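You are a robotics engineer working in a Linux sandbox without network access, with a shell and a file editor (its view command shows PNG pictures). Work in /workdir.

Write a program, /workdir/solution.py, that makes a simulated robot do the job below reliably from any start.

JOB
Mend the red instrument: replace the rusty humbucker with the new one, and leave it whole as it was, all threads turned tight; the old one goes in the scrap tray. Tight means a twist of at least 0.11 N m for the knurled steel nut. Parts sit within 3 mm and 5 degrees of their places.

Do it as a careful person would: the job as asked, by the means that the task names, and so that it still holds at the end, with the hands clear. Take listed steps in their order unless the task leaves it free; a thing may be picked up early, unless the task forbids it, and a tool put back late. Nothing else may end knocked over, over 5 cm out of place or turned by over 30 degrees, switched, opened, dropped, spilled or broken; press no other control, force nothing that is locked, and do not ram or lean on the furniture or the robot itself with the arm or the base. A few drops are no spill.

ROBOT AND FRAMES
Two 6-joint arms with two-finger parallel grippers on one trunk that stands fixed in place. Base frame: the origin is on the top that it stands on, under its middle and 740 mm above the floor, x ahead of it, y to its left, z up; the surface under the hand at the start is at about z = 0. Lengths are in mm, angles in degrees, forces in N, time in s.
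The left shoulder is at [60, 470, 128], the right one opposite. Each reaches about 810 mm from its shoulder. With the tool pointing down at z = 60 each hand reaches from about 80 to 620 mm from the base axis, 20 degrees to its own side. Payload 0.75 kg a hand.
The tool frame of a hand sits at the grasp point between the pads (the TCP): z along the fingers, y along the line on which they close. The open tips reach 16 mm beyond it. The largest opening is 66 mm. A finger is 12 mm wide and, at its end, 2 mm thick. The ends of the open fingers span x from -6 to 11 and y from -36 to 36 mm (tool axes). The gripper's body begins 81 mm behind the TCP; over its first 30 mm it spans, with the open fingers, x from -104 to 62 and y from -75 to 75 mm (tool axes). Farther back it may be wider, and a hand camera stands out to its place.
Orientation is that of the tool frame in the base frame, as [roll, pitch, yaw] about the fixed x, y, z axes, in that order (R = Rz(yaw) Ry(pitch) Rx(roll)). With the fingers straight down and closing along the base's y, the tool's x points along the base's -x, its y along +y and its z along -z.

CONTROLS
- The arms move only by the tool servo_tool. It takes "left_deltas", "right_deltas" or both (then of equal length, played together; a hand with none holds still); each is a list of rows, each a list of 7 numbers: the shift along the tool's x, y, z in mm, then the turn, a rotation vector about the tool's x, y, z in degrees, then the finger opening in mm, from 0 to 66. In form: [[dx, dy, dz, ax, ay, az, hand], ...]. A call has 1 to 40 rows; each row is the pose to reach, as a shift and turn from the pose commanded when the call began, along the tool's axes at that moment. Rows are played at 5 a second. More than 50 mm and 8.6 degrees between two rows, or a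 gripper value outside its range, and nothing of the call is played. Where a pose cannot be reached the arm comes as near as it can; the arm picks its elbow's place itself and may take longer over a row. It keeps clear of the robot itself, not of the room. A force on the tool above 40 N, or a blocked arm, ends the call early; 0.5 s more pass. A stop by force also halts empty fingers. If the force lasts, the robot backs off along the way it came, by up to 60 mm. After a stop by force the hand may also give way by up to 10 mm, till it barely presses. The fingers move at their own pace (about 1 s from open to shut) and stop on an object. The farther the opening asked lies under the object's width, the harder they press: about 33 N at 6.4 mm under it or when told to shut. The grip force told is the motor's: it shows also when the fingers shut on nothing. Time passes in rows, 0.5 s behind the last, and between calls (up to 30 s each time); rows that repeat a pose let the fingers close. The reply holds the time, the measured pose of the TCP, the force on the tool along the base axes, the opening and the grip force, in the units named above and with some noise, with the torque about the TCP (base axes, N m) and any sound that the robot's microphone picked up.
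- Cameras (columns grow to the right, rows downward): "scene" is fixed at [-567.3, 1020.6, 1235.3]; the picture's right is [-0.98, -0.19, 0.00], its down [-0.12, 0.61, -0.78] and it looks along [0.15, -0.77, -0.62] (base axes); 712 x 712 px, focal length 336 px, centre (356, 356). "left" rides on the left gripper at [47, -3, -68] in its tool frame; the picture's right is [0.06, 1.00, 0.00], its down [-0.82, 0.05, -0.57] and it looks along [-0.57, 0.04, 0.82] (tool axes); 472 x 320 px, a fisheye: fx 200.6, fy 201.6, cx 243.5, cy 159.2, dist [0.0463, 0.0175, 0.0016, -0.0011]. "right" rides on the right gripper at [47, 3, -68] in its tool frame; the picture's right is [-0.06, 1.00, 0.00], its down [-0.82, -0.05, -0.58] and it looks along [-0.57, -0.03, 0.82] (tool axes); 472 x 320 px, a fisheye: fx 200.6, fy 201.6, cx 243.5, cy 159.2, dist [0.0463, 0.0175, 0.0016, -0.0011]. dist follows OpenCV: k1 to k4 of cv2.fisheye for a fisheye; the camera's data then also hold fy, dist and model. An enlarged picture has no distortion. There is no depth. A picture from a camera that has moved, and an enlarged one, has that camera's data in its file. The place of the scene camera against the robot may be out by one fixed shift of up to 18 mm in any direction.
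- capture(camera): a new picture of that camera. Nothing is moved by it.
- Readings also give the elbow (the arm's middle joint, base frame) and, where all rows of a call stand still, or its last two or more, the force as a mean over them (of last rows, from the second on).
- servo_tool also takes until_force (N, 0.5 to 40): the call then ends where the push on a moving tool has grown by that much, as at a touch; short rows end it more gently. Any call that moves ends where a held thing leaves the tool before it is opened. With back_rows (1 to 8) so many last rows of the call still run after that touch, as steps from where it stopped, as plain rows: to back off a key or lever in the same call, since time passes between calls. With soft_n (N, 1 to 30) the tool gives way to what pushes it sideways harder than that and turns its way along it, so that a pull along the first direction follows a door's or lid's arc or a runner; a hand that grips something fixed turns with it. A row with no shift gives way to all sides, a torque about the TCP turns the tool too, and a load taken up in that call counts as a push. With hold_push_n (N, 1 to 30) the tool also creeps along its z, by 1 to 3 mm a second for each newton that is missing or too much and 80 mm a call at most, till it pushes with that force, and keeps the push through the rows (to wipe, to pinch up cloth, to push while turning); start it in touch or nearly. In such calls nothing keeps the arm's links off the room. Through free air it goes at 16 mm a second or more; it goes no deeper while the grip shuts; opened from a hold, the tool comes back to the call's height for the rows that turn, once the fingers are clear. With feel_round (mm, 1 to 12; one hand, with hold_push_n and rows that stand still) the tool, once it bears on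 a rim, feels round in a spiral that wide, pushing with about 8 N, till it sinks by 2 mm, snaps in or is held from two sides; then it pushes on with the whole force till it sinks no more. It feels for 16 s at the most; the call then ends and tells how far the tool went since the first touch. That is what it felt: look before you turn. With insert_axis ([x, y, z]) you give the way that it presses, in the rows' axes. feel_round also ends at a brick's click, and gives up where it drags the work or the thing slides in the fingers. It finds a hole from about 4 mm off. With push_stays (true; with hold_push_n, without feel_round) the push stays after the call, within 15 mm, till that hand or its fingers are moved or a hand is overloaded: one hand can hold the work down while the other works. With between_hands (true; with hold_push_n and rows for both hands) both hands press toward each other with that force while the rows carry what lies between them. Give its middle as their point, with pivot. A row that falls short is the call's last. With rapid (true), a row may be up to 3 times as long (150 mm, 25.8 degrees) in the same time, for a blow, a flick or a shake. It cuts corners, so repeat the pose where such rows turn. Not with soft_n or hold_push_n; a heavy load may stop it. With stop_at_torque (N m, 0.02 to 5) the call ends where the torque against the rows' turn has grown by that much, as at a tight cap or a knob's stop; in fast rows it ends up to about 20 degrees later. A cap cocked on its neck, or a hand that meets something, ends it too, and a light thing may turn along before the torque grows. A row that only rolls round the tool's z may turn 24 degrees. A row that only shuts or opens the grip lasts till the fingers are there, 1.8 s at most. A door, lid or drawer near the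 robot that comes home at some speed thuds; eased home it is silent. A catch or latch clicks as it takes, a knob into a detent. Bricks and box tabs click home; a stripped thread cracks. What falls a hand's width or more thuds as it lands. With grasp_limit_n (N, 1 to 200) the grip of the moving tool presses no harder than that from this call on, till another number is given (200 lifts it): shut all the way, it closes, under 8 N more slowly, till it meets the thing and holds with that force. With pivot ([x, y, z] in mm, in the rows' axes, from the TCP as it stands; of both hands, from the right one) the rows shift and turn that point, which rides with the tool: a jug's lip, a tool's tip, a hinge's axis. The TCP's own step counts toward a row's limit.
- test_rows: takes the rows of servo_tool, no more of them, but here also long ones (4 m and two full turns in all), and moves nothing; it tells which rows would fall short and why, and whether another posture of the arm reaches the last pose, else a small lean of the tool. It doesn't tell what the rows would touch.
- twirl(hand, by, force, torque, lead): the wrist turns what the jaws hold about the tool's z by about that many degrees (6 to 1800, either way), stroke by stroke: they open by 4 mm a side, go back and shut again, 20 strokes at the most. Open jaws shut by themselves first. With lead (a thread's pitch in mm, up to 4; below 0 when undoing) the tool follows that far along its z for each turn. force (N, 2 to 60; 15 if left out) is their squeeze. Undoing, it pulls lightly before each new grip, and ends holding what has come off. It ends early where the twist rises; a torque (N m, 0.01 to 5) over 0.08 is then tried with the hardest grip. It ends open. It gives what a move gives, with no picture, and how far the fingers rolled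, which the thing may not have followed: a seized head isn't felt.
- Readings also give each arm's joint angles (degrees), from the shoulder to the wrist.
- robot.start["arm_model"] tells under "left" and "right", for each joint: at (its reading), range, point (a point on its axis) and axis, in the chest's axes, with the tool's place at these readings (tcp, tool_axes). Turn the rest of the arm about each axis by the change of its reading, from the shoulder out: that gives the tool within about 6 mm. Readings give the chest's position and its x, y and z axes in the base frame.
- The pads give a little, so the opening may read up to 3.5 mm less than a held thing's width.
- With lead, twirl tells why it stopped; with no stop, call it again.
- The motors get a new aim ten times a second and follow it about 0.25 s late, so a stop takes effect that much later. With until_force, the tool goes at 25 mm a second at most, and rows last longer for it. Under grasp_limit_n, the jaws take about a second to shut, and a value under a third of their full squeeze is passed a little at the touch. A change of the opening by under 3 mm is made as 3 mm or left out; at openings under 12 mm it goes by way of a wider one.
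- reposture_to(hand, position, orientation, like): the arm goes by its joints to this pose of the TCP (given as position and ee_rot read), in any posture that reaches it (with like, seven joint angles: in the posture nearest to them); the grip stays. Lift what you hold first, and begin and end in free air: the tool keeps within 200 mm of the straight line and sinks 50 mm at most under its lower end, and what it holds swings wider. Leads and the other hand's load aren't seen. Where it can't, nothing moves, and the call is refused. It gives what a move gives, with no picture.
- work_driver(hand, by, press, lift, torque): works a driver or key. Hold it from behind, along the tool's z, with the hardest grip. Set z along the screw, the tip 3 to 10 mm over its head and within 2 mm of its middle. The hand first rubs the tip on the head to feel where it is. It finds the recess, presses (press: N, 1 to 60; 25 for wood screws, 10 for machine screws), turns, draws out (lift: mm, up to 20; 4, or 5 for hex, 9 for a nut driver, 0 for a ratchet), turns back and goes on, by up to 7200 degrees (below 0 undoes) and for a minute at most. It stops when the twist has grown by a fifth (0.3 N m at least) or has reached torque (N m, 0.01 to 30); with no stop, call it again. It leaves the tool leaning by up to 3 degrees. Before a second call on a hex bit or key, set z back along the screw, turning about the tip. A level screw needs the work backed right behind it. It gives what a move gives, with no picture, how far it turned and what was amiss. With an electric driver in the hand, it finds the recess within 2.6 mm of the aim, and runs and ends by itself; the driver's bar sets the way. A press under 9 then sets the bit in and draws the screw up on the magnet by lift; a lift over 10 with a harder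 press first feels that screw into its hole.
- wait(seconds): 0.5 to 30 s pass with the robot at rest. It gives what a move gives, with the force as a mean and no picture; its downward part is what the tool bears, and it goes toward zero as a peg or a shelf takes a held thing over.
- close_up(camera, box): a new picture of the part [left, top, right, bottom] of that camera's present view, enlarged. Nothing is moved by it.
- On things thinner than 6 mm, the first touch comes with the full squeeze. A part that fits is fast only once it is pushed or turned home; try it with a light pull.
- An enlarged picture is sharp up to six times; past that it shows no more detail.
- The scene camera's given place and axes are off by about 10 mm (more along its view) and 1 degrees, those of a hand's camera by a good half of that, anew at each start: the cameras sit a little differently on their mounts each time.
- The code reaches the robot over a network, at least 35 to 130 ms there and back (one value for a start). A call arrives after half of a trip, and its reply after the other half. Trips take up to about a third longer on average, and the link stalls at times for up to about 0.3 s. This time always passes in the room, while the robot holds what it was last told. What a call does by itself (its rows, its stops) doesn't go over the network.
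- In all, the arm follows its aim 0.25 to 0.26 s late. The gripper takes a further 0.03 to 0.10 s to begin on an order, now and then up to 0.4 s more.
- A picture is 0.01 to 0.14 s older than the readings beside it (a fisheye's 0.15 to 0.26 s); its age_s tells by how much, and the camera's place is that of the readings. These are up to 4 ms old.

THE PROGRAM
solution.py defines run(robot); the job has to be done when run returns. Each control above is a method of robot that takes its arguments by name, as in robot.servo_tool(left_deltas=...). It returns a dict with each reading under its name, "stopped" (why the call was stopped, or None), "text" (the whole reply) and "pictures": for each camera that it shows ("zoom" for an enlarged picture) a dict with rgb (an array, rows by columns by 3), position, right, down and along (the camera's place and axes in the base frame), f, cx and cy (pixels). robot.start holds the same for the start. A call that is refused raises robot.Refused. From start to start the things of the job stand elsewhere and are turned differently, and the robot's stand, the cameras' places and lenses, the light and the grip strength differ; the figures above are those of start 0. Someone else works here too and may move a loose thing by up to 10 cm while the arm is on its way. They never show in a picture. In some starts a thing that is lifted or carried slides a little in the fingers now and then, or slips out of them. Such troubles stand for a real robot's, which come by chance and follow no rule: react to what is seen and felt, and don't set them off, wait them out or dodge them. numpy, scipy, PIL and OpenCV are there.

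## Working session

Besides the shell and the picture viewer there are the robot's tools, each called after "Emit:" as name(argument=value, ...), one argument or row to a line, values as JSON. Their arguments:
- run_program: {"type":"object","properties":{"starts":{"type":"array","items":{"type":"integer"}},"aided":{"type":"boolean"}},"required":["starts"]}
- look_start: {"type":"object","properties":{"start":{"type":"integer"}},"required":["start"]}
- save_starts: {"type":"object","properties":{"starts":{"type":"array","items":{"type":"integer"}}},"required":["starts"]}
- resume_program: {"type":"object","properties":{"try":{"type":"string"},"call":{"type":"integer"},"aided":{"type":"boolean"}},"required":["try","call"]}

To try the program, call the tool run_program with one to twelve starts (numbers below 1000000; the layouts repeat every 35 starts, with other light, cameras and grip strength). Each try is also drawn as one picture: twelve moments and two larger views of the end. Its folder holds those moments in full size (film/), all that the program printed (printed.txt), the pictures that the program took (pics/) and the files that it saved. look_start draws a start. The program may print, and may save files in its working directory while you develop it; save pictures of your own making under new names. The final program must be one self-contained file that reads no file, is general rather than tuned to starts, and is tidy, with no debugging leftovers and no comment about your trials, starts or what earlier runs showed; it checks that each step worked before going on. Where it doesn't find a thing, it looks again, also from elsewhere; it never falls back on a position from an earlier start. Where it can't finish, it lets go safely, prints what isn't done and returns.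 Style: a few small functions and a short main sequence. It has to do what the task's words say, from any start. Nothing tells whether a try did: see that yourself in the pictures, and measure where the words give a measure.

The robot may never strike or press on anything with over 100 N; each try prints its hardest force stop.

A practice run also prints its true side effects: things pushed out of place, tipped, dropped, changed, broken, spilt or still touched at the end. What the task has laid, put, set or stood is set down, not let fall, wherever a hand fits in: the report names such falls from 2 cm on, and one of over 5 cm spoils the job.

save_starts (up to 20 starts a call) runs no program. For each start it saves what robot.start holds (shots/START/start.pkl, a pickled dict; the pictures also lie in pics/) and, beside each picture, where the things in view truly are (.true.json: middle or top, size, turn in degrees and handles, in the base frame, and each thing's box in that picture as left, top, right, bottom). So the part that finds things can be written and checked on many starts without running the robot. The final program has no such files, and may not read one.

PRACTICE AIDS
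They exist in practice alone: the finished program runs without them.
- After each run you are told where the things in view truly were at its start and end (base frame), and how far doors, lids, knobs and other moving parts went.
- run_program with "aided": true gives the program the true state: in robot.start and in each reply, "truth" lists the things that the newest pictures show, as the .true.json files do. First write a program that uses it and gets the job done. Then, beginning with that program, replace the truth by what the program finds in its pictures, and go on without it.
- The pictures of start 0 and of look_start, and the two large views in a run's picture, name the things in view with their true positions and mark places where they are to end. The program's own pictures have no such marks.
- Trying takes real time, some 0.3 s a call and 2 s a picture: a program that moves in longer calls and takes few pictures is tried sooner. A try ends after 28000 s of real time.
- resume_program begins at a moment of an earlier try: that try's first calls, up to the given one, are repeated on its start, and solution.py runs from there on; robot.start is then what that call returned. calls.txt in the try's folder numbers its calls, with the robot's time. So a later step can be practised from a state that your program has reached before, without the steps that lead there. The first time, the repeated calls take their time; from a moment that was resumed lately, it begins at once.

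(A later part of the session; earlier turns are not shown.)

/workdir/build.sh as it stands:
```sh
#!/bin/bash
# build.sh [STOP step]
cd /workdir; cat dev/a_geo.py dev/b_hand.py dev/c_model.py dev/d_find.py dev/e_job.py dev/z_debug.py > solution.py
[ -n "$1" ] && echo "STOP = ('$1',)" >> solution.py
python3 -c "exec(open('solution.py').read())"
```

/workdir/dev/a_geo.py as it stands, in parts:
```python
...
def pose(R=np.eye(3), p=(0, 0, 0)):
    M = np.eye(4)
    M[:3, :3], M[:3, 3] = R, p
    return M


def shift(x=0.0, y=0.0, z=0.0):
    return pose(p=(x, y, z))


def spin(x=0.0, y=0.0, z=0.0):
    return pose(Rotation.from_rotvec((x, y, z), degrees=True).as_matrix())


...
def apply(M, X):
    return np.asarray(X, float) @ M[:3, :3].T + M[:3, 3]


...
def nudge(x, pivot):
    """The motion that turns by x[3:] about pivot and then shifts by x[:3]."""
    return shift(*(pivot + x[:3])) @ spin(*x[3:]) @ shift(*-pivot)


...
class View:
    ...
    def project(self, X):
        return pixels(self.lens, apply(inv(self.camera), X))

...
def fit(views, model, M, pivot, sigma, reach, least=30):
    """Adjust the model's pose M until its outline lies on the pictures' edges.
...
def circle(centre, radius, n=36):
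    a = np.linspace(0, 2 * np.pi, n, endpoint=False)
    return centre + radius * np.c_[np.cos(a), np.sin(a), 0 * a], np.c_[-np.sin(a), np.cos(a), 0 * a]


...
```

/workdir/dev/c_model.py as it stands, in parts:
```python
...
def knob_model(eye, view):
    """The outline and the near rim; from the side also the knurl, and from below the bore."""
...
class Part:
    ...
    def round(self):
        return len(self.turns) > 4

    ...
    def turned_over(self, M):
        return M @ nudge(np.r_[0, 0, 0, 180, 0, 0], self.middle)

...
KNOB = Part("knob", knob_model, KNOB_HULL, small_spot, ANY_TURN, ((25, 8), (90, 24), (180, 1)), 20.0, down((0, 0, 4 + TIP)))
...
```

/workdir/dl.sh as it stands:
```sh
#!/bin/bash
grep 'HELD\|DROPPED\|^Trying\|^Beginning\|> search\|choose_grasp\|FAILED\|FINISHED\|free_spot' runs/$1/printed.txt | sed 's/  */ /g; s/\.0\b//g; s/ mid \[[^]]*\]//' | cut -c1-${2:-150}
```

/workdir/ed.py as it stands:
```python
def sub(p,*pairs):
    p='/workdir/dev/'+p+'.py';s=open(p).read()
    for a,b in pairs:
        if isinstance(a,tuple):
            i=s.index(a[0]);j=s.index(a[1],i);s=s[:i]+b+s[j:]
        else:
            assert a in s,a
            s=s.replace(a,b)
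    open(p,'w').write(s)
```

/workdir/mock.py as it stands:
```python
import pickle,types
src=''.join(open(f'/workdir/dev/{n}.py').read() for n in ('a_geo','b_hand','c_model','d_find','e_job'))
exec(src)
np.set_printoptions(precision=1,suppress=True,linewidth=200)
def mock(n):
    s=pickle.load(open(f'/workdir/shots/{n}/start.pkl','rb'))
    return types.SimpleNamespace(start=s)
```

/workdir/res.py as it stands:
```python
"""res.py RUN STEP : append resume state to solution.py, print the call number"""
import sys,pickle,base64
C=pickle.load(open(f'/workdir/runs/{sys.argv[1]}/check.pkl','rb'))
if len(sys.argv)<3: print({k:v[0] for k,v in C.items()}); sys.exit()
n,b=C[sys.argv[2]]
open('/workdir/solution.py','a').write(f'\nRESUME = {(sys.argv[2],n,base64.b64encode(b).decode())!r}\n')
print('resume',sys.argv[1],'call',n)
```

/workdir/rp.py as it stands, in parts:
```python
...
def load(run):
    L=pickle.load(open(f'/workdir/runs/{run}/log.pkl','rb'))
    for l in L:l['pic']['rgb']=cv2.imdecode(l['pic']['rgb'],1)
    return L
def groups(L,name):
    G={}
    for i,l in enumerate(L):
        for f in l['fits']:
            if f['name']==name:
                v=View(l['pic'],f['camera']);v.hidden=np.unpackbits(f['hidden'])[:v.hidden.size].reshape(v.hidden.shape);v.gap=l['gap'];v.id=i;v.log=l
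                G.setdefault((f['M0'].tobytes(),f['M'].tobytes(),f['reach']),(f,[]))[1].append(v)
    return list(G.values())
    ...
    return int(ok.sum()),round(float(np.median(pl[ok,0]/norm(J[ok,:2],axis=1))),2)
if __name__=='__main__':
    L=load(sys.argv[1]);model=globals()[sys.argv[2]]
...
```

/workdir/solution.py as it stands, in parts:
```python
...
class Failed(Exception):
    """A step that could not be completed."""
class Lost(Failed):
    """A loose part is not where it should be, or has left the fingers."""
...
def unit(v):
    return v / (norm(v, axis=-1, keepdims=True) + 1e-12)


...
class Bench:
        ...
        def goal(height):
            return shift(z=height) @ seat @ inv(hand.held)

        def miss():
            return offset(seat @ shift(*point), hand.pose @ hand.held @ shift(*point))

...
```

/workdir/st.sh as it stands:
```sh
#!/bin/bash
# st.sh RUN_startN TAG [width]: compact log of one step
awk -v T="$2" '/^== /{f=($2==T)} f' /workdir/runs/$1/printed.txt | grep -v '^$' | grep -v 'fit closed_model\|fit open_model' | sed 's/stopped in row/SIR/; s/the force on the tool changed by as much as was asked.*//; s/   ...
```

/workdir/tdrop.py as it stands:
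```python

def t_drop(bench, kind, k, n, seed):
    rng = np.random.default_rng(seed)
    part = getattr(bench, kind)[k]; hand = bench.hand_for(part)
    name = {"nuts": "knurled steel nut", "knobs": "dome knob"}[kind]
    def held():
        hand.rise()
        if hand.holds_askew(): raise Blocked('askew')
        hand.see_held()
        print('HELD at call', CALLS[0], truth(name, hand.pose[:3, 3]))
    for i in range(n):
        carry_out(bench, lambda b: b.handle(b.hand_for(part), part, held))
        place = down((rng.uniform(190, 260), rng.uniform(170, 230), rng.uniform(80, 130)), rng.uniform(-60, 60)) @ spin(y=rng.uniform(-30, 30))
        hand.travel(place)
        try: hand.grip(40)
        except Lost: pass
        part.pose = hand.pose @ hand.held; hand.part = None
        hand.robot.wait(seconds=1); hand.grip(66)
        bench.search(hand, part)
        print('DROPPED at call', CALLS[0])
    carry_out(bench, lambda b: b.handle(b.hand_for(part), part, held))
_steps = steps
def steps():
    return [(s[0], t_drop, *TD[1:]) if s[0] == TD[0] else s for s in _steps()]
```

```bash
cd /workdir && ./st.sh 062_start133 knob1 170 | grep -v 'home_in\|feel\|travel\| rise\| move\|fix\|tune' | sed -n 8,50p; rm -f m.png; python3 - <<'E'
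import pickle
L=pickle.load(open('runs/062_start133/log.pkl','rb'))
for i,e in enumerate(L):
    if e['fits'] and e['fits'][0]['name']=='knob_model':
        T=e['truth']; T=T['things'] if isinstance(T,dict) else T
        print(i,[(t['centre'],t['yaw'],t['tilt']) for t in (T or []) if t['name']=='dome knob' and 'centre' in t and t['centre'][2]!=71])
E
```

```text
 > see_held True [-1.15 0.1 -0.96 0.36 -0.18 -0.15]
 fit knob_model #[3] share 0.79 ev 3.5 d [ 0.41 -0.01 -1.15] [ 0.22 1.24 -0.21]
 > notice_bore 
 fit knob_model #[4] share 0.90 ev 3.6 d [ 0.19 -0.26 0.19] [-0.38 -0.06 0.75]
 > see_held True [-1.19 0.02 -0.93 0.66 -0.25 -0.89]
HELD at call 1257 [([229.0, 134.0, 125.0], -90.0, 0, [116.0, 134.0])]
 l grip at [226. 227. 88.4] j6 121.6 F [1.7, -2.1, 0.6] Tz 0.02 gap 40.0 c1260 
 l grip at [225.9 227.1 88.4] j6 121.6 F [-0.3, -1.5, -0.6] Tz 0.01 gap 65.9 c1262 
 fit knob_model #[10] share 0.69 ev 3.2 d [-2.23 -2.05 -0.49] [-10.89 -4.98 1.48]
  (best ev #[9]:3.7)
 > search knob [147.6 220.3 10.5 24. 89.2] mid [156. 224. 11.] true [([154.0, 220.0, 10.0], -66.0, 90, [-4.0, 24.0])]
DROPPED at call 1278
 > choose_grasp [147.6 220.3 10.5 24.5 89.2] [-12.56 -0. -9.64 0. -75. 0. ] 32.0
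 > free_spot [198.5 63. 3.5 -99.5 20. ]
 fit knob_model #[21] share 0.67 ev 2.9 d [ 2.72 0.64 -10.52] [-1.48 -0.98 1.8 ]
  (best ev #[22]:3.8)
 fit knob_model #[23] share 0.63 ev 2.4 d [-0.07 -0.39 -3.95] [ 1.08 -1.92 0.07]
 l grip at [161.7 219.5 18.7] j6 72.6 F [-0.5, -0.6, -0.3] Tz 0.06 gap 19.3 c1310 
 l take [161.7 219.5 48.7] miss [-1.6 1.5 -0.5] [0. 0.4 0.1] gap 19.3 c1311 
 fit knob_model #[24] share 0.59 ev 1.8 d [ 2.01 1.37 -1.02] [-0.02 -1.44 -0.41]
 fit knob_model #[25] share 0.59 ev 1.9 d [ 3.03 2.9 -7.08] [13.7 10.77 0.95]
 > see_held False [ 6.95 -0. -2.14 0. 75.19 0. ]
 > notice_bore 
 l roll at [163.2 218.5 137.1] j6 -111.5 F [0.4, -1.4, -1.8] Tz -0.02 gap 19.3 c1315 
 l grip at [201. 69.9 21.4] j6 -149.1 F [-0.7, 2.1, 0.5] Tz 0.21 gap 30.2 c1324 
 l release [206.8 102.6 43.7] miss [ 0.7 1.5 -0.2] [0.2 0. 0.2] gap 30.2 c1325 
 fit knob_model #[26] share 0.73 ev 3.7 d [ 2.82 16.28 7.45] [-0.7 0.97 -5.77]
 > choose_grasp [201.4 72.5 9.7 14.5 1.2] [-0. -0. 0. 0. -0. -0.] 32.0
 l roll at [204.6 101.2 129.6] j6 84.5 F [-0.3, -0.2, -0.7] Tz -0.03 gap 30.2 c1329 
 fit knob_model #[27] share 0.92 ev 4.2 d [-7.53 -1. -8.5 ] [ 1.71 -0.47 0.11]
 fit knob_model #[28] share 0.93 ev 4.4 d [ 0.27 -0.37 1.24] [-0.05 0.31 0.08]
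 l grip at [192.8 72.1 22. ] j6 85.3 F [-0.6, 1.5, 0.9] Tz -0.03 gap 19.3 c1336 
 l take [192.8 72.1 52. ] miss [ 0.5 -0.6 2.4] [-0.5 -0.2 0. ] gap 19.3 c1337 
 fit knob_model #[29] share 1.00 ev 4.2 d [-0.74 -0.18 0.53] [-0.35 0.03 -0.42]
 > see_held True [-0.53 0.13 -1.07 0.3 -0.07 0.35]
 fit knob_model #[30] share 0.97 ev 5.1 d [-0.1 0.01 -0.42] [-0.48 1.78 -0.41]
Trying again: the knob is upside down
 > free_spot [172. 20. 17.7 79.1 180. ]
 l grip at [172.2 21.5 21.7] j6 -24.3 F [-0.3, -1.4, -1.0] Tz -0.01 gap 30.1 c1572 
 l release [172.2 22.8 61.7] miss [ 0.6 -0. 1.6] [-0.4 -0. -0. ] gap 30.1 c1573 
 fit knob_model #[33] share 0.84 ev 4.4 d [-0.28 -2.67 -3.8 ] [ 1.65 -0.95 0.24]
 > choose_grasp [171.5 17.7 13.1 79. 178.1] [ -6.5 0. -24.26 -0. -150. 0. ] 32.0
 > free_spot [182. 202. 17.7 -99.5 180. ]
0 [([229.0, 132.0, 9.0], -91.0, 0)]
1 [([229.0, 132.0, 9.0], -91.0, 0)]
2 [([230.0, 133.0, 39.0], -91.0, 0)]
3 [([230.0, 133.0, 39.0], -91.0, 0)]
4 [([229.0, 134.0, 125.0], -90.0, 0)]
7 [([154.0, 220.0, 10.0], -66.0, 90)]
8 [([154.0, 220.0, 10.0], -66.0, 90)]
9 [([154.0, 220.0, 10.0], -66.0, 90)]
10 [([154.0, 220.0, 10.0], -66.0, 90)]
11 [([154.0, 220.0, 10.0], -66.0, 90)]
12 [([154.0, 220.0, 10.0], -66.0, 90)]
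13 [([154.0, 220.0, 10.0], -66.0, 90)]
14 [([154.0, 220.0, 10.0], -66.0, 90)]
15 [([154.0, 220.0, 10.0], -66.0, 90)]
16 [([154.0, 220.0, 10.0], -66.0, 90)]
17 [([154.0, 220.0, 10.0], -66.0, 90)]
18 [([154.0, 220.0, 10.0], -66.0, 90)]
21 [([154.0, 220.0, 10.0], -66.0, 90)]
22 [([154.0, 220.0, 10.0], -66.0, 90)]
23 [([154.0, 220.0, 10.0], -66.0, 90)]
24 [([158.0, 215.0, 41.0], -65.0, 91)]
25 [([158.0, 215.0, 41.0], -65.0, 91)]
26 [([194.0, 68.0, 9.0], -137.0, 180)]
27 [([194.0, 68.0, 9.0], -137.0, 180)]
28 [([194.0, 68.0, 9.0], -137.0, 180)]
29 [([193.0, 71.0, 37.0], -134.0, 179)]
30 [([193.0, 71.0, 37.0], -134.0, 179)]
33 []
36 []
37 []
38 [([173.0, 18.0, 38.0], 113.0, 179)]
39 []
42 []
43 []
44 [([187.0, 195.0, 41.0], -65.0, 180)]
45 []
48 []
49 []
50 [([177.0, 249.0, 41.0], -155.0, 180)]
51 [([194.0, 54.0, 9.0], 20.0, 180)]
54 [([194.0, 54.0, 9.0], 20.0, 180)]
55 [([194.0, 54.0, 9.0], 20.0, 180)]
56 [([193.0, 55.0, 39.0], 22.0, 180)]
57 [([185.0, 198.0, 9.0], -178.0, 180)]
```

```bash
cd /workdir && cat > q27.py <<'E'
import sys
src=open('rp.py').read().split("if __name__")[0]; exec(src)
L=load(sys.argv[1]); out=[]
best={}
for f,vs in groups(L,'knob_model'):
    i=vs[0].id
    if str(i) in sys.argv[2:] and (i not in best or f['ev']>best[i][0]['ev']): best[i]=(f,vs[0])
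for i,(f,v) in sorted(best.items()):
    ms=[KNOB.fit(v,M,(3,3,3,8,8,8),25) for M in (f['M'],KNOB.turned_over(f['M']))]
    print(i,[(round(m.share,2),round(m.evidence,1),m.count) for m in ms])
    for m in ms:
        im=cv2.resize(v.lens['rgb'][...,::-1].copy(),None,fx=2,fy=2)
        for X,a,t in knob_model(apply(inv(m.pose),v.camera[:3,3]),v):
            for p in v.project(apply(m.pose,X)): cv2.circle(im,(int(2*p[0]+1),int(2*p[1]+1)),2,(0,0,255),-1)
        c=(2*v.project(apply(m.pose,KNOB.middle))).astype(int); r=int(2*17*v.lens['f']/norm(v.camera[:3,3]-m.pose[:3,3]))
        im=cv2.resize(cv2.getRectSubPix(im,(2*r,2*r),(float(c[0]),float(c[1]))),(300,300)); cv2.putText(im,str(i),(5,20),0,.7,(0,255,255),2); out.append(im)
while len(out)%4: out.append(0*out[0])
cv2.imwrite('m.png',np.vstack([np.hstack(out[k:k+4]) for k in range(0,len(out),4)]))
E
rm -f m.png; python3 q27.py 062_start133 9 22 23 24
```

```text
9 [(np.float64(0.79), np.float64(4.6), 179), (np.float64(0.57), np.float64(1.7), 183)]
22 [(np.float64(0.67), np.float64(3.0), 181), (np.float64(0.59), np.float64(1.8), 181)]
23 [(np.float64(0.66), np.float64(2.8), 182), (np.float64(0.62), np.float64(2.3), 180)]
24 [(np.float64(0.56), np.float64(1.5), 192), (np.float64(0.53), np.float64(1.0), 151)]
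```

View /workdir/m.png

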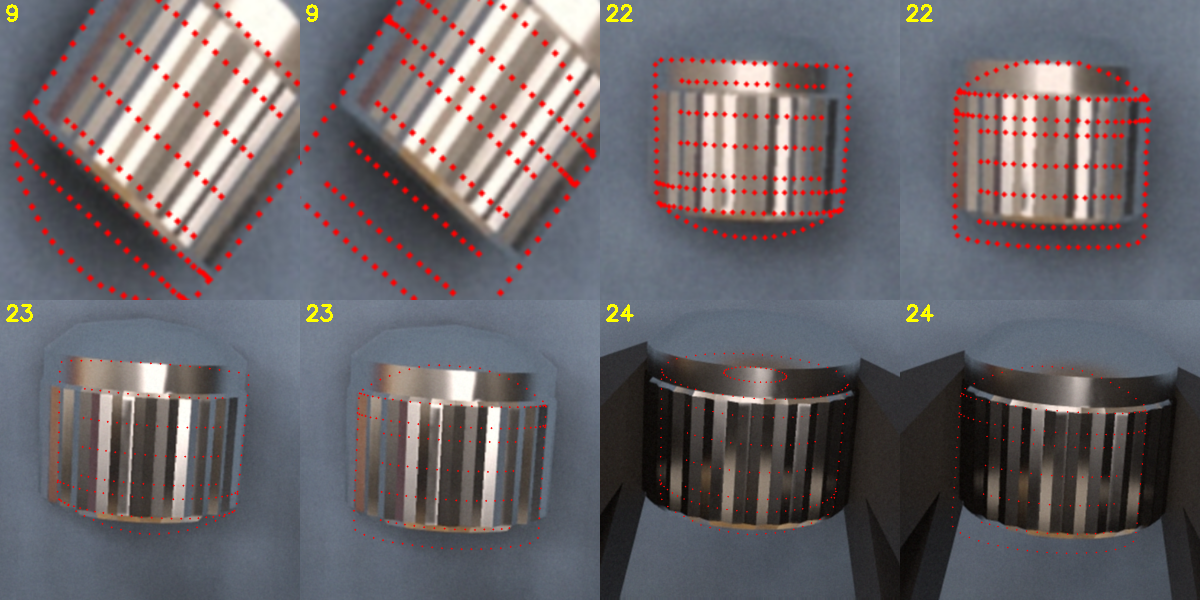

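```bash
cd /workdir && python3 - <<'E'
from ed import sub
sub('c_model',('''        return M @ nudge(np.r_[0, 0, 0, 180, 0, 0], self.middle)''','''        """Its pose with the two ends of its widest part swapped."""
        radii = norm(self.hull[:, :2], axis=1)
        return M @ shift(z=self.hull[radii > 0.9 * radii.max(), 2].max()) @ spin(x=180)'''))
sub('e_job',('hand.part.turned_over(hand.held @ shift(z=-3))','hand.part.turned_over(hand.held)'))
E
./build.sh; rm -f m.png; sed -i 's/cv2.circle(im,(int(2\*p\[0\]+1),int(2\*p\[1\]+1)),2,/cv2.circle(im,(int(2*p[0]+1),int(2*p[1]+1)),3,/' q27.py; python3 q27.py 062_start133 9 22 23 24; cat mock.py | head -5
```

```text
9 [(np.float64(0.79), np.float64(4.6), 179), (np.float64(0.73), np.float64(3.7), 183)]
22 [(np.float64(0.67), np.float64(3.0), 181), (np.float64(0.61), np.float64(2.2), 183)]
23 [(np.float64(0.66), np.float64(2.8), 182), (np.float64(0.59), np.float64(1.9), 180)]
24 [(np.float64(0.56), np.float64(1.5), 192), (np.float64(0.53), np.float64(0.9), 154)]
import pickle,types
src=''.join(open(f'/workdir/dev/{n}.py').read() for n in ('a_geo','b_hand','c_model','d_find','e_job'))
exec(src)
np.set_printoptions(precision=1,suppress=True,linewidth=200)
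def mock(n):
```

View /workdir/m.png

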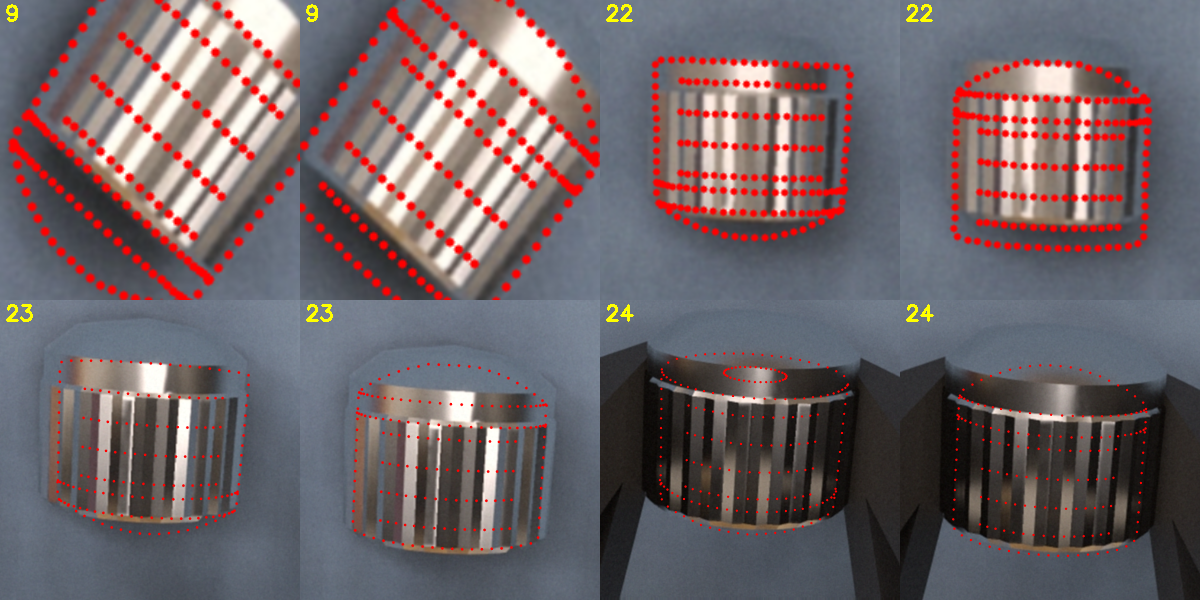

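```bash
cd /workdir && python3 - <<'E'
from ed import sub
sub('d_find',('''            onward = nudge(np.r_[0, 0, 0, unit(lean) * 35 * (tilt > 45)], part.middle) @ part.grasp
''','''            stalled = tilt > max(45, norm(lean) - 20)                   # then the next grasp has to lean
            onward = nudge(np.r_[0, 0, 0, unit(lean) * 35 * stalled], part.middle) @ part.grasp
'''))
sub('e_job',('''        for _ in range(4):
            grasp, opening''','''        for _ in range(6):
            grasp, opening'''),('raise Failed(f"the {part.name} cannot be taken squarely")','raise Lost(f"the {part.name} cannot be taken squarely")'))
E
./build.sh clear && python3 res.py 057_start133 knob1 && cat tdrop.py >> solution.py && echo "TD = ('knob1','knobs',1,9,1)" >> solution.py
```

```text
resume 057_start133 call 1243
```

Emit:
resume_program(
  try="057_start133",
  call=1243,
  aided=true,
)

```text
start 133: the program ran to its end; ended at 2788 s after 1830 calls; force stops 1, the hardest at 48 N; side effects: dome knob is still touched; picture: runs/063_start133/film.png
truly, at the start (base frame, mm): new humbucker middle [94.0, -134.0, 14.0], turned 3.0 degrees; scratch plate middle [349.0, 17.0, 58.0], turned -90.0 degrees; knurled steel nut middle [277.0, 65.0, 56.0], turned -90.0 degrees; knurled steel nut middle [270.0, 15.0, 56.0], turned -90.0 degrees; knurled steel nut middle [266.0, -33.0, 56.0], turned -90.0 degrees; dome knob middle [277.0, 65.0, 71.0], turned -90.0 degrees; dome knob middle [270.0, 15.0, 71.0], turned -90.0 degrees; rusty humbucker middle [366.0, -13.0, 50.0], turned -90.0 degrees; scrap tray top [297.0, -423.0, 4.0], turned -90.0 degrees; scrap tray middle [297.0, -423.0, 15.0], turned -90.0 degrees; leaflet middle [627.0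, -78.0, 133.0], turned -91.0 degrees; bass tuner middle [202.0, 325.0, 28.0], turned -92.0 degrees
truly, at the end (base frame, mm): new humbucker middle [365.0, -13.0, 50.0], turned -90.0 degrees; scratch plate middle [349.0, 17.0, 58.0], turned -90.0 degrees; knurled steel nut middle [277.0, 65.0, 56.0], turned -94.0 degrees; knurled steel nut middle [270.0, 15.0, 56.0], turned -55.0 degrees; knurled steel nut middle [266.0, -33.0, 56.0], turned -79.0 degrees; dome knob middle [277.0, 65.0, 71.0], turned -94.0 degrees; dome knob middle [258.0, 170.0, 125.0], turned 82.0 degrees; rusty humbucker middle [281.0, -427.0, 18.0], turned 179.0 degrees; scrap tray top [297.0, -423.0, 4.0], turned -90.0 degrees; bass tuner middle [202.0, 325.0, 28.0], turned -92.0 degrees; scrap tray middle [297.0, -423.0, 15.0], turned -90.0 degrees; bass tuner middle [204.0, 440.0, 28.0], turned -88.0 degrees; leaflet middle [627.0, -78.0, 133.0], turned -91.0 degrees; folded teal t-shirt middle [324.0, -648.0, 31.0], turned -89.0 degrees; folded teal t-shirt middle [327.0, -644.0, 10.0], turned -91.0 degrees; bass tuner middle [201.0, 555.0, 28.0], turned -94.0 degrees
```

```bash
cd /workdir && ./dl.sh 063_start133 130
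```

```text
 > choose_grasp [229.4 134.4 1.1 0.3 1.3] [ 0. 0. -0. 0. -0. 0.] 29
HELD at call 1260 [([230, 130, 122], -91, 1, [113, 132])]
 > search knob [162.9 227.6 13.3 -40.5 87.7] true [([159, 233, 10], 44, 89, [-3, 23])]
DROPPED at call 1272
 > choose_grasp [162.9 227.6 13.3 -41.9 87.7] [12.56 0. -9.64 -0. 75. 0. ] 32
 > free_spot [217.7 121.3 10.4 -49.5 90. ]
Trying again: the knob is not where it was
 > search knob [162.1 231.5 12.8 -37.9 86.6] true [([159, 233, 10], 44, 89, [-3, 23])]
 > choose_grasp [162.1 231.5 12.8 -41. 86.6] [14.42 -0.81 -9.52 -0. 75. -0. ] 32
 > free_spot [231.7 151.3 10.4 -49.5 90. ]
 > choose_grasp [230.4 148.2 11.2 -50.5 87.5] [11.26 -0. -6.5 -0. 60. 0. ] 32
 > free_spot [179.5 205. 3.5 -99.5 20. ]
 > choose_grasp [182.1 202.4 0.8 -9.1 3.1] [ 0. 0. 0. -0. 0. -0.] 32
HELD at call 1505 [([184, 203, 123], -123, 0, [114, 132])]
 > search knob [292.2 193. 9.9 -9.1 90.1] true [([286, 189, 10], -101, 90, [-4, 24])]
DROPPED at call 1518
 > choose_grasp [292.2 193. 9.9 -9. 90.1] [13.43 0.23 -9.64 -0. 75. 0. ] 32
 > free_spot [215.7 129.3 10.4 -49.5 90. ]
 > choose_grasp [213.4 128.8 10.5 -50.1 88.7] [11.26 0. -6.5 0. 60. 0. ] 32
 > free_spot [177.5 217. 3.5 -99.5 20. ]
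 > choose_grasp [178. 214.7 1.5 -9.1 3.4] [ 0. 0. -0. 0. -0. -0.] 32
HELD at call 1659 [([180, 213, 123], 137, 0, [114, 132])]
 > search knob [288.7 190.3 12.8 69. 87.6] true [([296, 196, 10], -19, 89, [-3, 23])]
DROPPED at call 1671
 > choose_grasp [288.7 190.3 12.8 70.3 87.6] [-14.33 0.62 -12.94 -0. -90. 0. ] 32
 > free_spot [181.5 230.7 10.4 -99.5 90. ]
 > choose_grasp [ 184.1 229.8 12.1 -100.1 89.7] [-11.26 0. -6.5 0. -60. 0. ] 32
 > free_spot [228. 140.3 3.5 -49.5 20. ]
 > choose_grasp [227.3 140.1 1.5 10.7 1.3] [ 0. 0. 0. 0. -0. -0.] 32
HELD at call 2162 [([225, 135, 122], -103, 0, [113, 131])]
 > search knob [294.3 167.1 2.9 0.5 0.4] true [([297, 163, 9], -128, 0, [0, 18])]
DROPPED at call 2174
 > choose_grasp [294.3 167.1 2.9 0.5 0.4] [ 0. 0. 0. -0. -0. 0.] 32
HELD at call 2187 [([297, 165, 120], -127, 0, [111, 130])]
 > search knob [215.8 147.5 0.3 -0.3 0.2] true [([218, 146, 9], 2, 180, [0, 18])]
DROPPED at call 2199
 > choose_grasp [215.8 147.5 0.3 -0.3 0.2] [ 0. 0. 0. -0. -0. -0.] 32
Trying again: the knob is upside down
 > free_spot [178. 222. 17.7 -90.3 180. ]
 > choose_grasp [ 177.3 223. 13.7 -269.4 179.3] [ 9.19 -0.03 -24.84 0. 135. 0. ] 32
 > free_spot [232.5 178.1 13.5 0.5 105. ]
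Trying again: the knob lies out of the left hand's reach
 > search knob [220.9 181.9 2.6 2. 95. ] true [([226, 181, 10], -92, 89, [-3, 23])]
 > choose_grasp [220.9 181.9 2.6 2. 95. ] [ -16.97 -0.14 -16.75 -0. -105. -0. ] 32
 > free_spot [177.5 242.7 10.4 -99.5 90. ]
Trying again: the knob is not where it was
 > search knob [231.1 184.6 12.1 0.8 87.5] true [([226, 181, 10], -92, 89, [-3, 23])]
 > choose_grasp [ 231.1 184.6 12.1 -177.9 87.5] [-12.56 0. -9.64 0. -75. -0. ] 32
 > free_spot [174.8 119. 5.9 -99.5 35. ]
Trying again: the left hand met something on its way
 > search knob [ 232.1 183.4 11.6 -177.4 85.9] true [([226, 181, 10], -92, 89, [-3, 23])]
 > choose_grasp [232.1 183.4 11.6 0.4 85.9] [ 13. -0. -13. -0. 90. 0.] 32
 > free_spot [219.7 109.3 10.4 -49.5 90. ]
 > choose_grasp [219.4 106.7 11.5 -50.1 86.7] [11.26 0. -6.5 0. 60. -0. ] 32
 > free_spot [ 259.6 175.4 5.9 -149.5 35. ]
 > choose_grasp [257.5 170.6 1.2 0.7 0.3] [ 0. -0. 0. 0. 0. 0.] 32
HELD at call 2765 [([262, 168, 123], 45, 0, [114, 132])]
 > search knob [190.1 253.4 15.3 -42.7 86.1] true [([195, 247, 10], 43, 89, [-3, 23])]
DROPPED at call 2777
 > choose_grasp [190.1 253.4 15.3 -42.7 86.1] [-13. 0. -13. -0. -90. 0.] 32
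 > free_spot [198.8 65. 5.9 -99.5 35. ]
 > choose_grasp [204.8 67.4 3.9 -10.2 1.2] [ 0. 0. -0. -0. 0. -0.] 32
HELD at call 2823 [([197, 62, 120], -95, 0, [111, 129])]
 > search knob [171.4 152.3 14.4 25.2 89.5] true [([180, 154, 10], -65, 89, [0, 21])]
DROPPED at call 2835
 > choose_grasp [171.4 152.3 14.4 25.2 89.5] [-12.56 -0. -9.64 0. -75. 0. ] 32
 > free_spot [220.7 133.9 5.9 -49.5 35. ]
 > choose_grasp [222.9 133.5 0.5 11. 1. ] [ 0. 0. 0. 0. 0. -0.] 32
HELD at call 2887 [([220, 127, 123], -144, 0, [114, 132])]
 > search knob [326.6 162.6 5. 3. 78.9] true [([318, 160, 10], -88, 89, [-3, 23])]
DROPPED at call 2908
 > choose_grasp [326.6 162.6 5. 3. 78.9] [13.57 -0.14 -9.44 -0. 75. -0. ] 32
 > free_spot [231.7 151.3 10.4 -49.5 90. ]
 > choose_grasp [233.6 151. 10.4 -50.1 88.2] [11.26 0. -6.5 0. 60. 0. ] 32
 > free_spot [177.5 225. 3.5 -99.5 20. ]
 > choose_grasp [178.6 222.4 1.1 -9.5 3.7] [ 0. 0. 0. -0. 0. 0.] 32
HELD at call 3011 [([181, 221, 123], 95, 0, [114, 132])]
 > search knob [ 122.5 169.5 10. -162.3 86.9] true [([130, 169, 10], 109, 90, [-4, 24])]
DROPPED at call 3025
 > choose_grasp [ 122.5 169.5 10. -160.5 86.9] [11.26 0. -6.5 0. 60. 0. ] 32
 > free_spot [ 259.6 175.4 5.9 -149.5 35. ]
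 > choose_grasp [255.5 173. 0.9 0.3 0.2] [0. 0. 0. 0. 0. 0.] 32
HELD at call 3073 [([258, 170, 125], 82, 0, [116, 134])]
FINISHED
```

```bash
cd /workdir && grep -B12 -A2 'met something' runs/063_start133/printed.txt | sed 's/  */ /g' | cut -c1-200; python3 - <<'E'
import pickle, numpy as np
M=pickle.load(open('runs/063_start133/moves.pkl','rb'))
np.set_printoptions(precision=1,suppress=True)
for k,m in enumerate(M):
    if np.linalg.norm(m['F'])>20: print(k,m['by'], m['aim'][:3,3], m['read'][:3,3], m['read'][:3,2], m['F'], m['T'], m['text'][:300])
E
```

```text
 l home_in [222.5 184.3 17.5] miss [-0.1 0.3 -3.6] [ 0.3 0.3 -0. ] gap 32.9 c2566 
 l home_in [222.5 184.2 17.5] miss [-0.2 0.4 -3.5] [ 0.1 0. -0.1] gap 32.9 c2567 
 l home_in [221.4 184.3 17.8] miss [-1.3 -0.1 -3.5] [ 0.1 0.2 -0.4] gap 32.8 c2568 
 l home_in [222.5 184.5 17.4] miss [-0.2 0.1 -3.8] [ 0.3 0.2 -0. ] gap 32.8 c2569 
 l home_in [222.5 184.5 17.4] miss [-0.2 0.1 -3.8] [ 0.2 0.2 -0.1] gap 32.8 c2570 
 l home_in [222.4 184.5 17.4] miss [-0.2 0.1 -3.8] [ 0.3 0.2 -0. ] gap 32.6 c2571 
 l home_in [222.4 184.5 17.4] miss [-0.2 0.1 -3.8] [ 0.2 0.2 -0.1] gap 32.6 c2572 
 l home_in [222.4 184.4 17.4] miss [-0.2 0.1 -3.8] [ 0.3 0.2 -0. ] gap 32.6 c2573 
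 l home_in [222.4 184.4 17.4] miss [-0.2 0.1 -3.8] [0.3 0.2 0.1] gap 32.6 c2574 
 l home_in [222.4 184.5 17.4] miss [-0.2 0.1 -3.8] [ 0.3 0.2 -0. ] gap 32.4 c2575 
 l home_in [222.4 184.5 17.4] miss [-0.2 0.1 -3.8] [ 0.3 0.2 -0. ] gap 32.6 c2576 
 l home_in [222.4 184.5 17.4] miss [-0.2 0.2 -3.7] [ 0.3 0.2 -0.1] gap 32.8 c2577 
Trying again: the left hand met something on its way
 l grip at [222.7 182.2 22.6] j6 -103.1 F [0.3, -3.1, 0.3] Tz 0.08 gap 40.7 c2580 
 l release [213.7 192.4 60.2] miss [-0.1 0.5 -0.9] [-0.1 -0. -0.1] gap 40.9 c2581 
242 move [226.6 177.9  20.7] [223.1 184.   19.5] [ 0.2 -0.3 -0.9] [-6.6, 11.9, 18.5] [0.58, 0.2, 0.11] 
243 move [225.8 178.9  18.3] [223.2 183.8  19.4] [ 0.2 -0.2 -0.9] [-8.6, 14.6, 20.4] [0.39, 0.1, 0.11] 
245 move [224.3 180.9  17.5] [223.2 184.4  19.6] [ 0.2 -0.3 -0.9] [-5.2, 11.3, 22.9] [0.69, 0.21, 0.12] 
246 move [224.2 181.2  16.2] [223.2 184.4  19.6] [ 0.2 -0.3 -0.9] [-6.4, 12.4, 23.6] [0.39, 0.11, 0.09] 
247 move [224.2 181.5  16. ] [223.2 184.4  19.6] [ 0.2 -0.3 -0.9] [-7.3, 11.7, 21.7] [0.52, 0.09, 0.05] 
248 move [224.3 181.4  16. ] [223.2 184.4  19.6] [ 0.2 -0.3 -0.9] [-7.9, 11.3, 22.3] [0.55, 0.11, 0.08] 
249 move [224.2 181.4  16. ] [223.2 184.4  19.6] [ 0.2 -0.3 -0.9] [-7.5, 11.4, 22.4] [0.62, 0.1, 0.11] 
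250 move [224.2 181.4  16. ] [223.2 184.4  19.6] [ 0.2 -0.3 -0.9] [-7.2, 10.5, 21.3] [0.58, 0.19, 0.12] 
251 move [224.2 181.4  16. ] [223.2 184.4  19.6] [ 0.2 -0.3 -0.9] [-7.0, 8.5, 18.3] [0.51, 0.1, 0.08] 
252 move [224.2 181.4  16. ] [223.2 184.4  19.6] [ 0.2 -0.3 -0.9] [-8.4, 11.4, 23.1] [0.64, 0.19, 0.08] 
253 move [224.2 181.4  16. ] [223.2 184.3  19.5] [ 0.2 -0.3 -0.9] [-7.8, 12.9, 27.5] [0.77, 0.26, 0.12] 
```

```bash
cd /workdir && python3 - <<'E'
import pickle, numpy as np, glob, collections
np.set_printoptions(precision=1,suppress=True)
for d in sorted(glob.glob('runs/05[457]_start*')):
    if '134' in d: continue
    M=pickle.load(open(d+'/moves.pkl','rb'))
    c=collections.defaultdict(list)
    for m in M:
        f=np.linalg.norm(m['F'])
        if f>16 and m['by'] in ('move','grip','roll'): c[m['tag']+':'+m['by']].append(round(f))
    print(d[5:], {k:(len(v),max(v)) for k,v in c.items()})
E
```

```text
054_start110 {}
054_start111 {}
054_start112 {}
054_start113 {'new:move': (1, 17)}
054_start114 {}
054_start115 {}
054_start116 {}
054_start117 {}
054_start118 {}
054_start119 {}
054_start120 {}
054_start121 {}
055_start111 {}
055_start122 {}
055_start123 {}
055_start124 {}
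055_start125 {'scrap:move': (1, 17)}
055_start126 {'new:move': (1, 16), 'knob0:move': (1, 16)}
055_start127 {}
055_start128 {}
055_start129 {}
055_start130 {'scrap:move': (1, 17)}
055_start131 {}
055_start132 {}
057_start133 {}
057_start135 {'new:move': (1, 17)}
057_start136 {}
057_start137 {'new:move': (1, 17)}
057_start138 {}
057_start139 {'new:move': (1, 16)}
057_start140 {}
057_start141 {}
057_start142 {'scrap:move': (2, 16), 'new:move': (1, 16)}
057_start143 {'scrap:move': (1, 17), 'new:move': (1, 17)}
057_start144 {}
```

```bash
cd /workdir && python3 - <<'E'
from ed import sub
sub('b_hand',('''        """Correct until a point of the tool lies within (sideways, height) of its goal."""''','''        """Correct until a point of the tool lies within (sideways, height) of its goal, or bears on something."""'''),
('''            if level and norm(miss[:2]) < within[0] and abs(miss[2]) < within[1]:
                return
''','''            arrived = level and norm(miss[:2]) < within[0] and abs(miss[2]) < within[1]
            if arrived or norm(self.readings["ft_force"]) > 20:
                return
'''))
E
./build.sh knob0 && python3 res.py 057_start133 nut2 && cat tdrop.py >> solution.py && cat >> solution.py <<'E'
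TD = ('nut2','nuts',2,7,2)
def steps():
    out = []
    for s in _steps():
        if s[0] == 'nut2': out += [('nut2', t_drop, *TD[1:]), ('nut2b', *s[1:])]
        else: out.append(s)
    return out
E
```

```text
resume 057_start133 call 1024
```

Emit:
resume_program(
  try="057_start133",
  call=1024,
  aided=true,
)

```text
start 133: the program ran to its end; ended at 2071 s after 712 calls; force stops 0; side effects: none; picture: runs/064_start133/film.png
truly, at the start (base frame, mm): new humbucker middle [94.0, -134.0, 14.0], turned 3.0 degrees; scratch plate middle [349.0, 17.0, 58.0], turned -90.0 degrees; knurled steel nut middle [277.0, 65.0, 56.0], turned -90.0 degrees; knurled steel nut middle [270.0, 15.0, 56.0], turned -90.0 degrees; knurled steel nut middle [266.0, -33.0, 56.0], turned -90.0 degrees; dome knob middle [277.0, 65.0, 71.0], turned -90.0 degrees; dome knob middle [270.0, 15.0, 71.0], turned -90.0 degrees; rusty humbucker middle [366.0, -13.0, 50.0], turned -90.0 degrees; scrap tray top [297.0, -423.0, 4.0], turned -90.0 degrees; scrap tray middle [297.0, -423.0, 15.0], turned -90.0 degrees; leaflet middle [627.0, -78.0, 133.0], turned -91.0 degrees; bass tuner middle [202.0, 325.0, 28.0], turned -92.0 degrees
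truly, at the end (base frame, mm): new humbucker middle [365.0, -13.0, 50.0], turned -90.0 degrees; scratch plate middle [349.0, 17.0, 58.0], turned -90.0 degrees; knurled steel nut middle [266.0, -33.0, 56.0], turned 79.0 degrees; dome knob middle [245.0, 178.0, 9.0], turned -92.0 degrees; dome knob middle [229.0, 132.0, 9.0], turned -91.0 degrees; rusty humbucker middle [281.0, -427.0, 18.0], turned 179.0 degrees; scrap tray top [297.0, -423.0, 4.0], turned -90.0 degrees; scrap tray middle [297.0, -423.0, 15.0], turned -90.0 degrees; leaflet middle [627.0, -78.0, 133.0], turned -91.0 degrees; bass tuner middle [202.0, 325.0, 28.0], turned -92.0 degrees; folded teal t-shirt middle [324.0, -648.0, 31.0], turned -89.0 degrees; folded teal t-shirt middle [327.0, -644.0, 10.0], turned -91.0 degrees
```

```bash
cd /workdir && ./dl.sh 064_start133 130; grep 'screw_down' runs/064_start133/printed.txt
```

```text
 > choose_grasp [196.6 225.5 0. 0.9 1.1] [-0. 0. -0. 0. 0. -0.] 28
HELD at call 1038 [([198, 227, 124], -39, 1, [120, 129])]
 > search nut [208.9 189.1 -0. -35.9 2. ] true [([210, 188, 4], -79, 0, [0, 8])]
DROPPED at call 1049
 > choose_grasp [208.9 189.1 -0. -5.9 2. ] [-0. 0. 0.05 -0. -0. -0. ] 28
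HELD at call 1062 [([210, 190, 122], -79, 0, [118, 126])]
 > search nut [218.9 220. 3.2 -0.8 0.1] true [([222, 218, 4], 97, 0, [0, 8])]
DROPPED at call 1139
 > choose_grasp [218.9 220. 3.2 29.2 0.1] [ 0. 0. 0. -0. 0. -0.] 28
HELD at call 1151 [([221, 222, 122], 98, 1, [118, 126])]
 > search nut [183.9 196.2 2.4 6.4 0.6] true [([186, 195, 4], 77, 0, [0, 8])]
DROPPED at call 1224
 > choose_grasp [183.9 196.2 2.4 6.4 0.6] [ 0. -0. 0. 0. 0. -0.] 28
HELD at call 1237 [([188, 197, 121], 77, 1, [117, 125])]
 > search nut [ 270.8 180.6 7.7 -163.8 90.2] true [([267, 177, 8], -75, 90, [-3, 19])]
DROPPED at call 1249
 > choose_grasp [ 270.8 180.6 7.7 -164.1 90.2] [-17.33 3.38 -9.66 0. -75. 0. ] 28
 > free_spot [172.4 100.3 4.7 -99.5 35. ]
Trying again: the fingers missed the nut
 > search nut [272.8 169.7 9.7 14.2 90.4] true [([271, 166, 8], -77, 90, [0, 17])]
 > choose_grasp [ 272.8 169.7 9.7 -165.8 90.4] [ -12.56 0. -16.36 -0. -105. 0. ] 28
 > free_spot [178.7 187.9 8.6 -99.5 90. ]
 > choose_grasp [176.6 187.4 10.5 -99.6 90.9] [-12.56 -0. -9.64 -0. -75. 0. ] 28
 > free_spot [174.4 102.3 4.7 -99.5 35. ]
 > choose_grasp [173.9 99.2 3.1 -6.7 1.8] [ 0. 0. 0. 0. 0. -0.] 28
HELD at call 1428 [([171, 96, 121], -8, 179, [117, 126])]
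 > search nut [225.4 225.8 0.4 28. 0.8] true [([228, 224, 4], -102, 0, [0, 8])]
DROPPED at call 1439
 > choose_grasp [225.4 225.8 0.4 28. 0.8] [ -3.37 0.02 1.06 0. -15. 0. ] 28
 > free_spot [196. 174. 0. 0.5 0. ]
 > choose_grasp [195.8 175.5 -0. 1.3 0.8] [-0. 0. -0. 0. 0. -0.] 28
HELD at call 1481 [([199, 172, 123], -129, 1, [118, 127])]
 > search nut [278.9 180.5 1.2 -41.2 1.4] true [([281, 178, 4], -58, 180, [0, 8])]
DROPPED at call 1492
 > choose_grasp [278.9 180.5 1.2 -11.2 1.4] [ 0. 0. -0. -0. -0. 0.] 28
HELD at call 1504 [([282, 178, 122], -57, 179, [118, 127])]
 > search nut [175.4 225.8 3. 0.7 0.3] true [([178, 224, 4], 159, 0, [0, 8])]
DROPPED at call 1577
 > choose_grasp [175.4 225.8 3. 0.7 0.3] [ 0. 0. 0. -0. -0. -0.] 28
HELD at call 1589 [([182, 224, 123], 159, 1, [119, 128])]
FINISHED
 > screw_down 0.195
```

```bash
cd /workdir && ./build.sh knob0 && python3 res.py 057_start133 nut2 && cat >> solution.py <<'E'
_steps = steps
def t_flip(bench):
    nut = bench.nuts[2]; nut.pose = nut.turned_over(nut.pose)
def steps():
    out = []
    for s in _steps():
        if s[0] == 'nut2': out += [('nut2', t_flip), ('nut2b', *s[1:])]
        else: out.append(s)
    return out
E
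```

```text
resume 057_start133 call 1024
```

Emit:
resume_program(
  try="057_start133",
  call=1024,
  aided=true,
)

```text
start 133: the program ran to its end; ended at 1954 s after 1046 calls; force stops 0; side effects: none; picture: runs/065_start133/film.png
truly, at the start (base frame, mm): new humbucker middle [94.0, -134.0, 14.0], turned 3.0 degrees; scratch plate middle [349.0, 17.0, 58.0], turned -90.0 degrees; knurled steel nut middle [277.0, 65.0, 56.0], turned -90.0 degrees; knurled steel nut middle [270.0, 15.0, 56.0], turned -90.0 degrees; knurled steel nut middle [266.0, -33.0, 56.0], turned -90.0 degrees; dome knob middle [277.0, 65.0, 71.0], turned -90.0 degrees; dome knob middle [270.0, 15.0, 71.0], turned -90.0 degrees; rusty humbucker middle [366.0, -13.0, 50.0], turned -90.0 degrees; scrap tray top [297.0, -423.0, 4.0], turned -90.0 degrees; scrap tray middle [297.0, -423.0, 15.0], turned -90.0 degrees; leaflet middle [627.0, -78.0, 133.0], turned -91.0 degrees; bass tuner middle [202.0, 325.0, 28.0], turned -92.0 degrees
truly, at the end (base frame, mm): new humbucker middle [365.0, -13.0, 50.0], turned -90.0 degrees; scratch plate middle [349.0, 17.0, 58.0], turned -90.0 degrees; knurled steel nut middle [277.0, 65.0, 56.0], turned -94.0 degrees; knurled steel nut middle [270.0, 15.0, 56.0], turned -55.0 degrees; knurled steel nut middle [266.0, -33.0, 56.0], turned 174.0 degrees; dome knob middle [245.0, 178.0, 9.0], turned -92.0 degrees; dome knob middle [229.0, 132.0, 9.0], turned -91.0 degrees; rusty humbucker middle [281.0, -427.0, 18.0], turned 179.0 degrees; scrap tray top [297.0, -423.0, 4.0], turned -90.0 degrees; scrap tray middle [297.0, -423.0, 15.0], turned -90.0 degrees; leaflet middle [627.0, -78.0, 133.0], turned -91.0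 degrees; bass tuner middle [202.0, 325.0, 28.0], turned -92.0 degrees; folded teal t-shirt middle [324.0, -648.0, 31.0], turned -89.0 degrees; folded teal t-shirt middle [327.0, -644.0, 10.0], turned -91.0 degrees
```

```bash
cd /workdir && ./dl.sh 065_start133 130; grep 'screw_down\|^==' runs/065_start133/printed.txt
```

```text
 > choose_grasp [196.7 225.5 8. -59.1 178.9] [ -3.34 -0.03 -27.72 -0. -165. -0. ] 28
 > free_spot [176. 180. 8. -99.5 180. ]
 > choose_grasp [175.1 180. 7.2 -99.2 178.2] [ -6.59 -0.05 -27.4 -0. -150. 0. ] 28
 > free_spot [180.6 95.8 10.3 -99.5 105. ]
 > choose_grasp [180.4 94.3 10.8 -98.2 90.2] [-12.56 0. -9.64 -0. -75. 0. ] 28
 > free_spot [180.7 209.9 8.6 -99.5 90. ]
 > choose_grasp [ 181.5 208.5 9.9 -100. 90.3] [-11.26 -0. -6.5 0. -60. -0. ] 28
 > free_spot [184.5 161.7 4.7 -49.5 35. ]
 > choose_grasp [186.3 161. -0. 10.7 1.1] [-0. 0. 0. 0. 0. 0.] 28
Trying again: the nut does not take the thread, so it is upside down
 > free_spot [178. 184. 8. -99.5 180. ]
 > choose_grasp [175.9 185.7 8.1 -9.9 179.3] [ -3.38 -0.01 -27.48 0. -165. -0. ] 28
 > free_spot [176. 234. 8. -99.5 180. ]
 > choose_grasp [174.5 232.3 8.2 -99.4 178.5] [ -6.54 0.04 -26.42 0. -150. 0. ] 28
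 > free_spot [172.6 101.8 10.3 -99.5 105. ]
 > choose_grasp [ 176.5 99.7 10.9 -101.6 90.3] [-12.56 0. -9.64 0. -75. 0. ] 28
 > free_spot [174.4 34.3 4.7 -99.5 35. ]
 > choose_grasp [177. 30.9 2.6 -10.6 2. ] [ 0. -0. 0. 0. 0. -0.] 28
FINISHED
== nut2 call 1024
== nut2b call 1024
 > screw_down 0.200
== knob0 call 2070
```

```bash
cd /workdir && ./build.sh && cp -r dev dev_066
```

```text
(no output)
```

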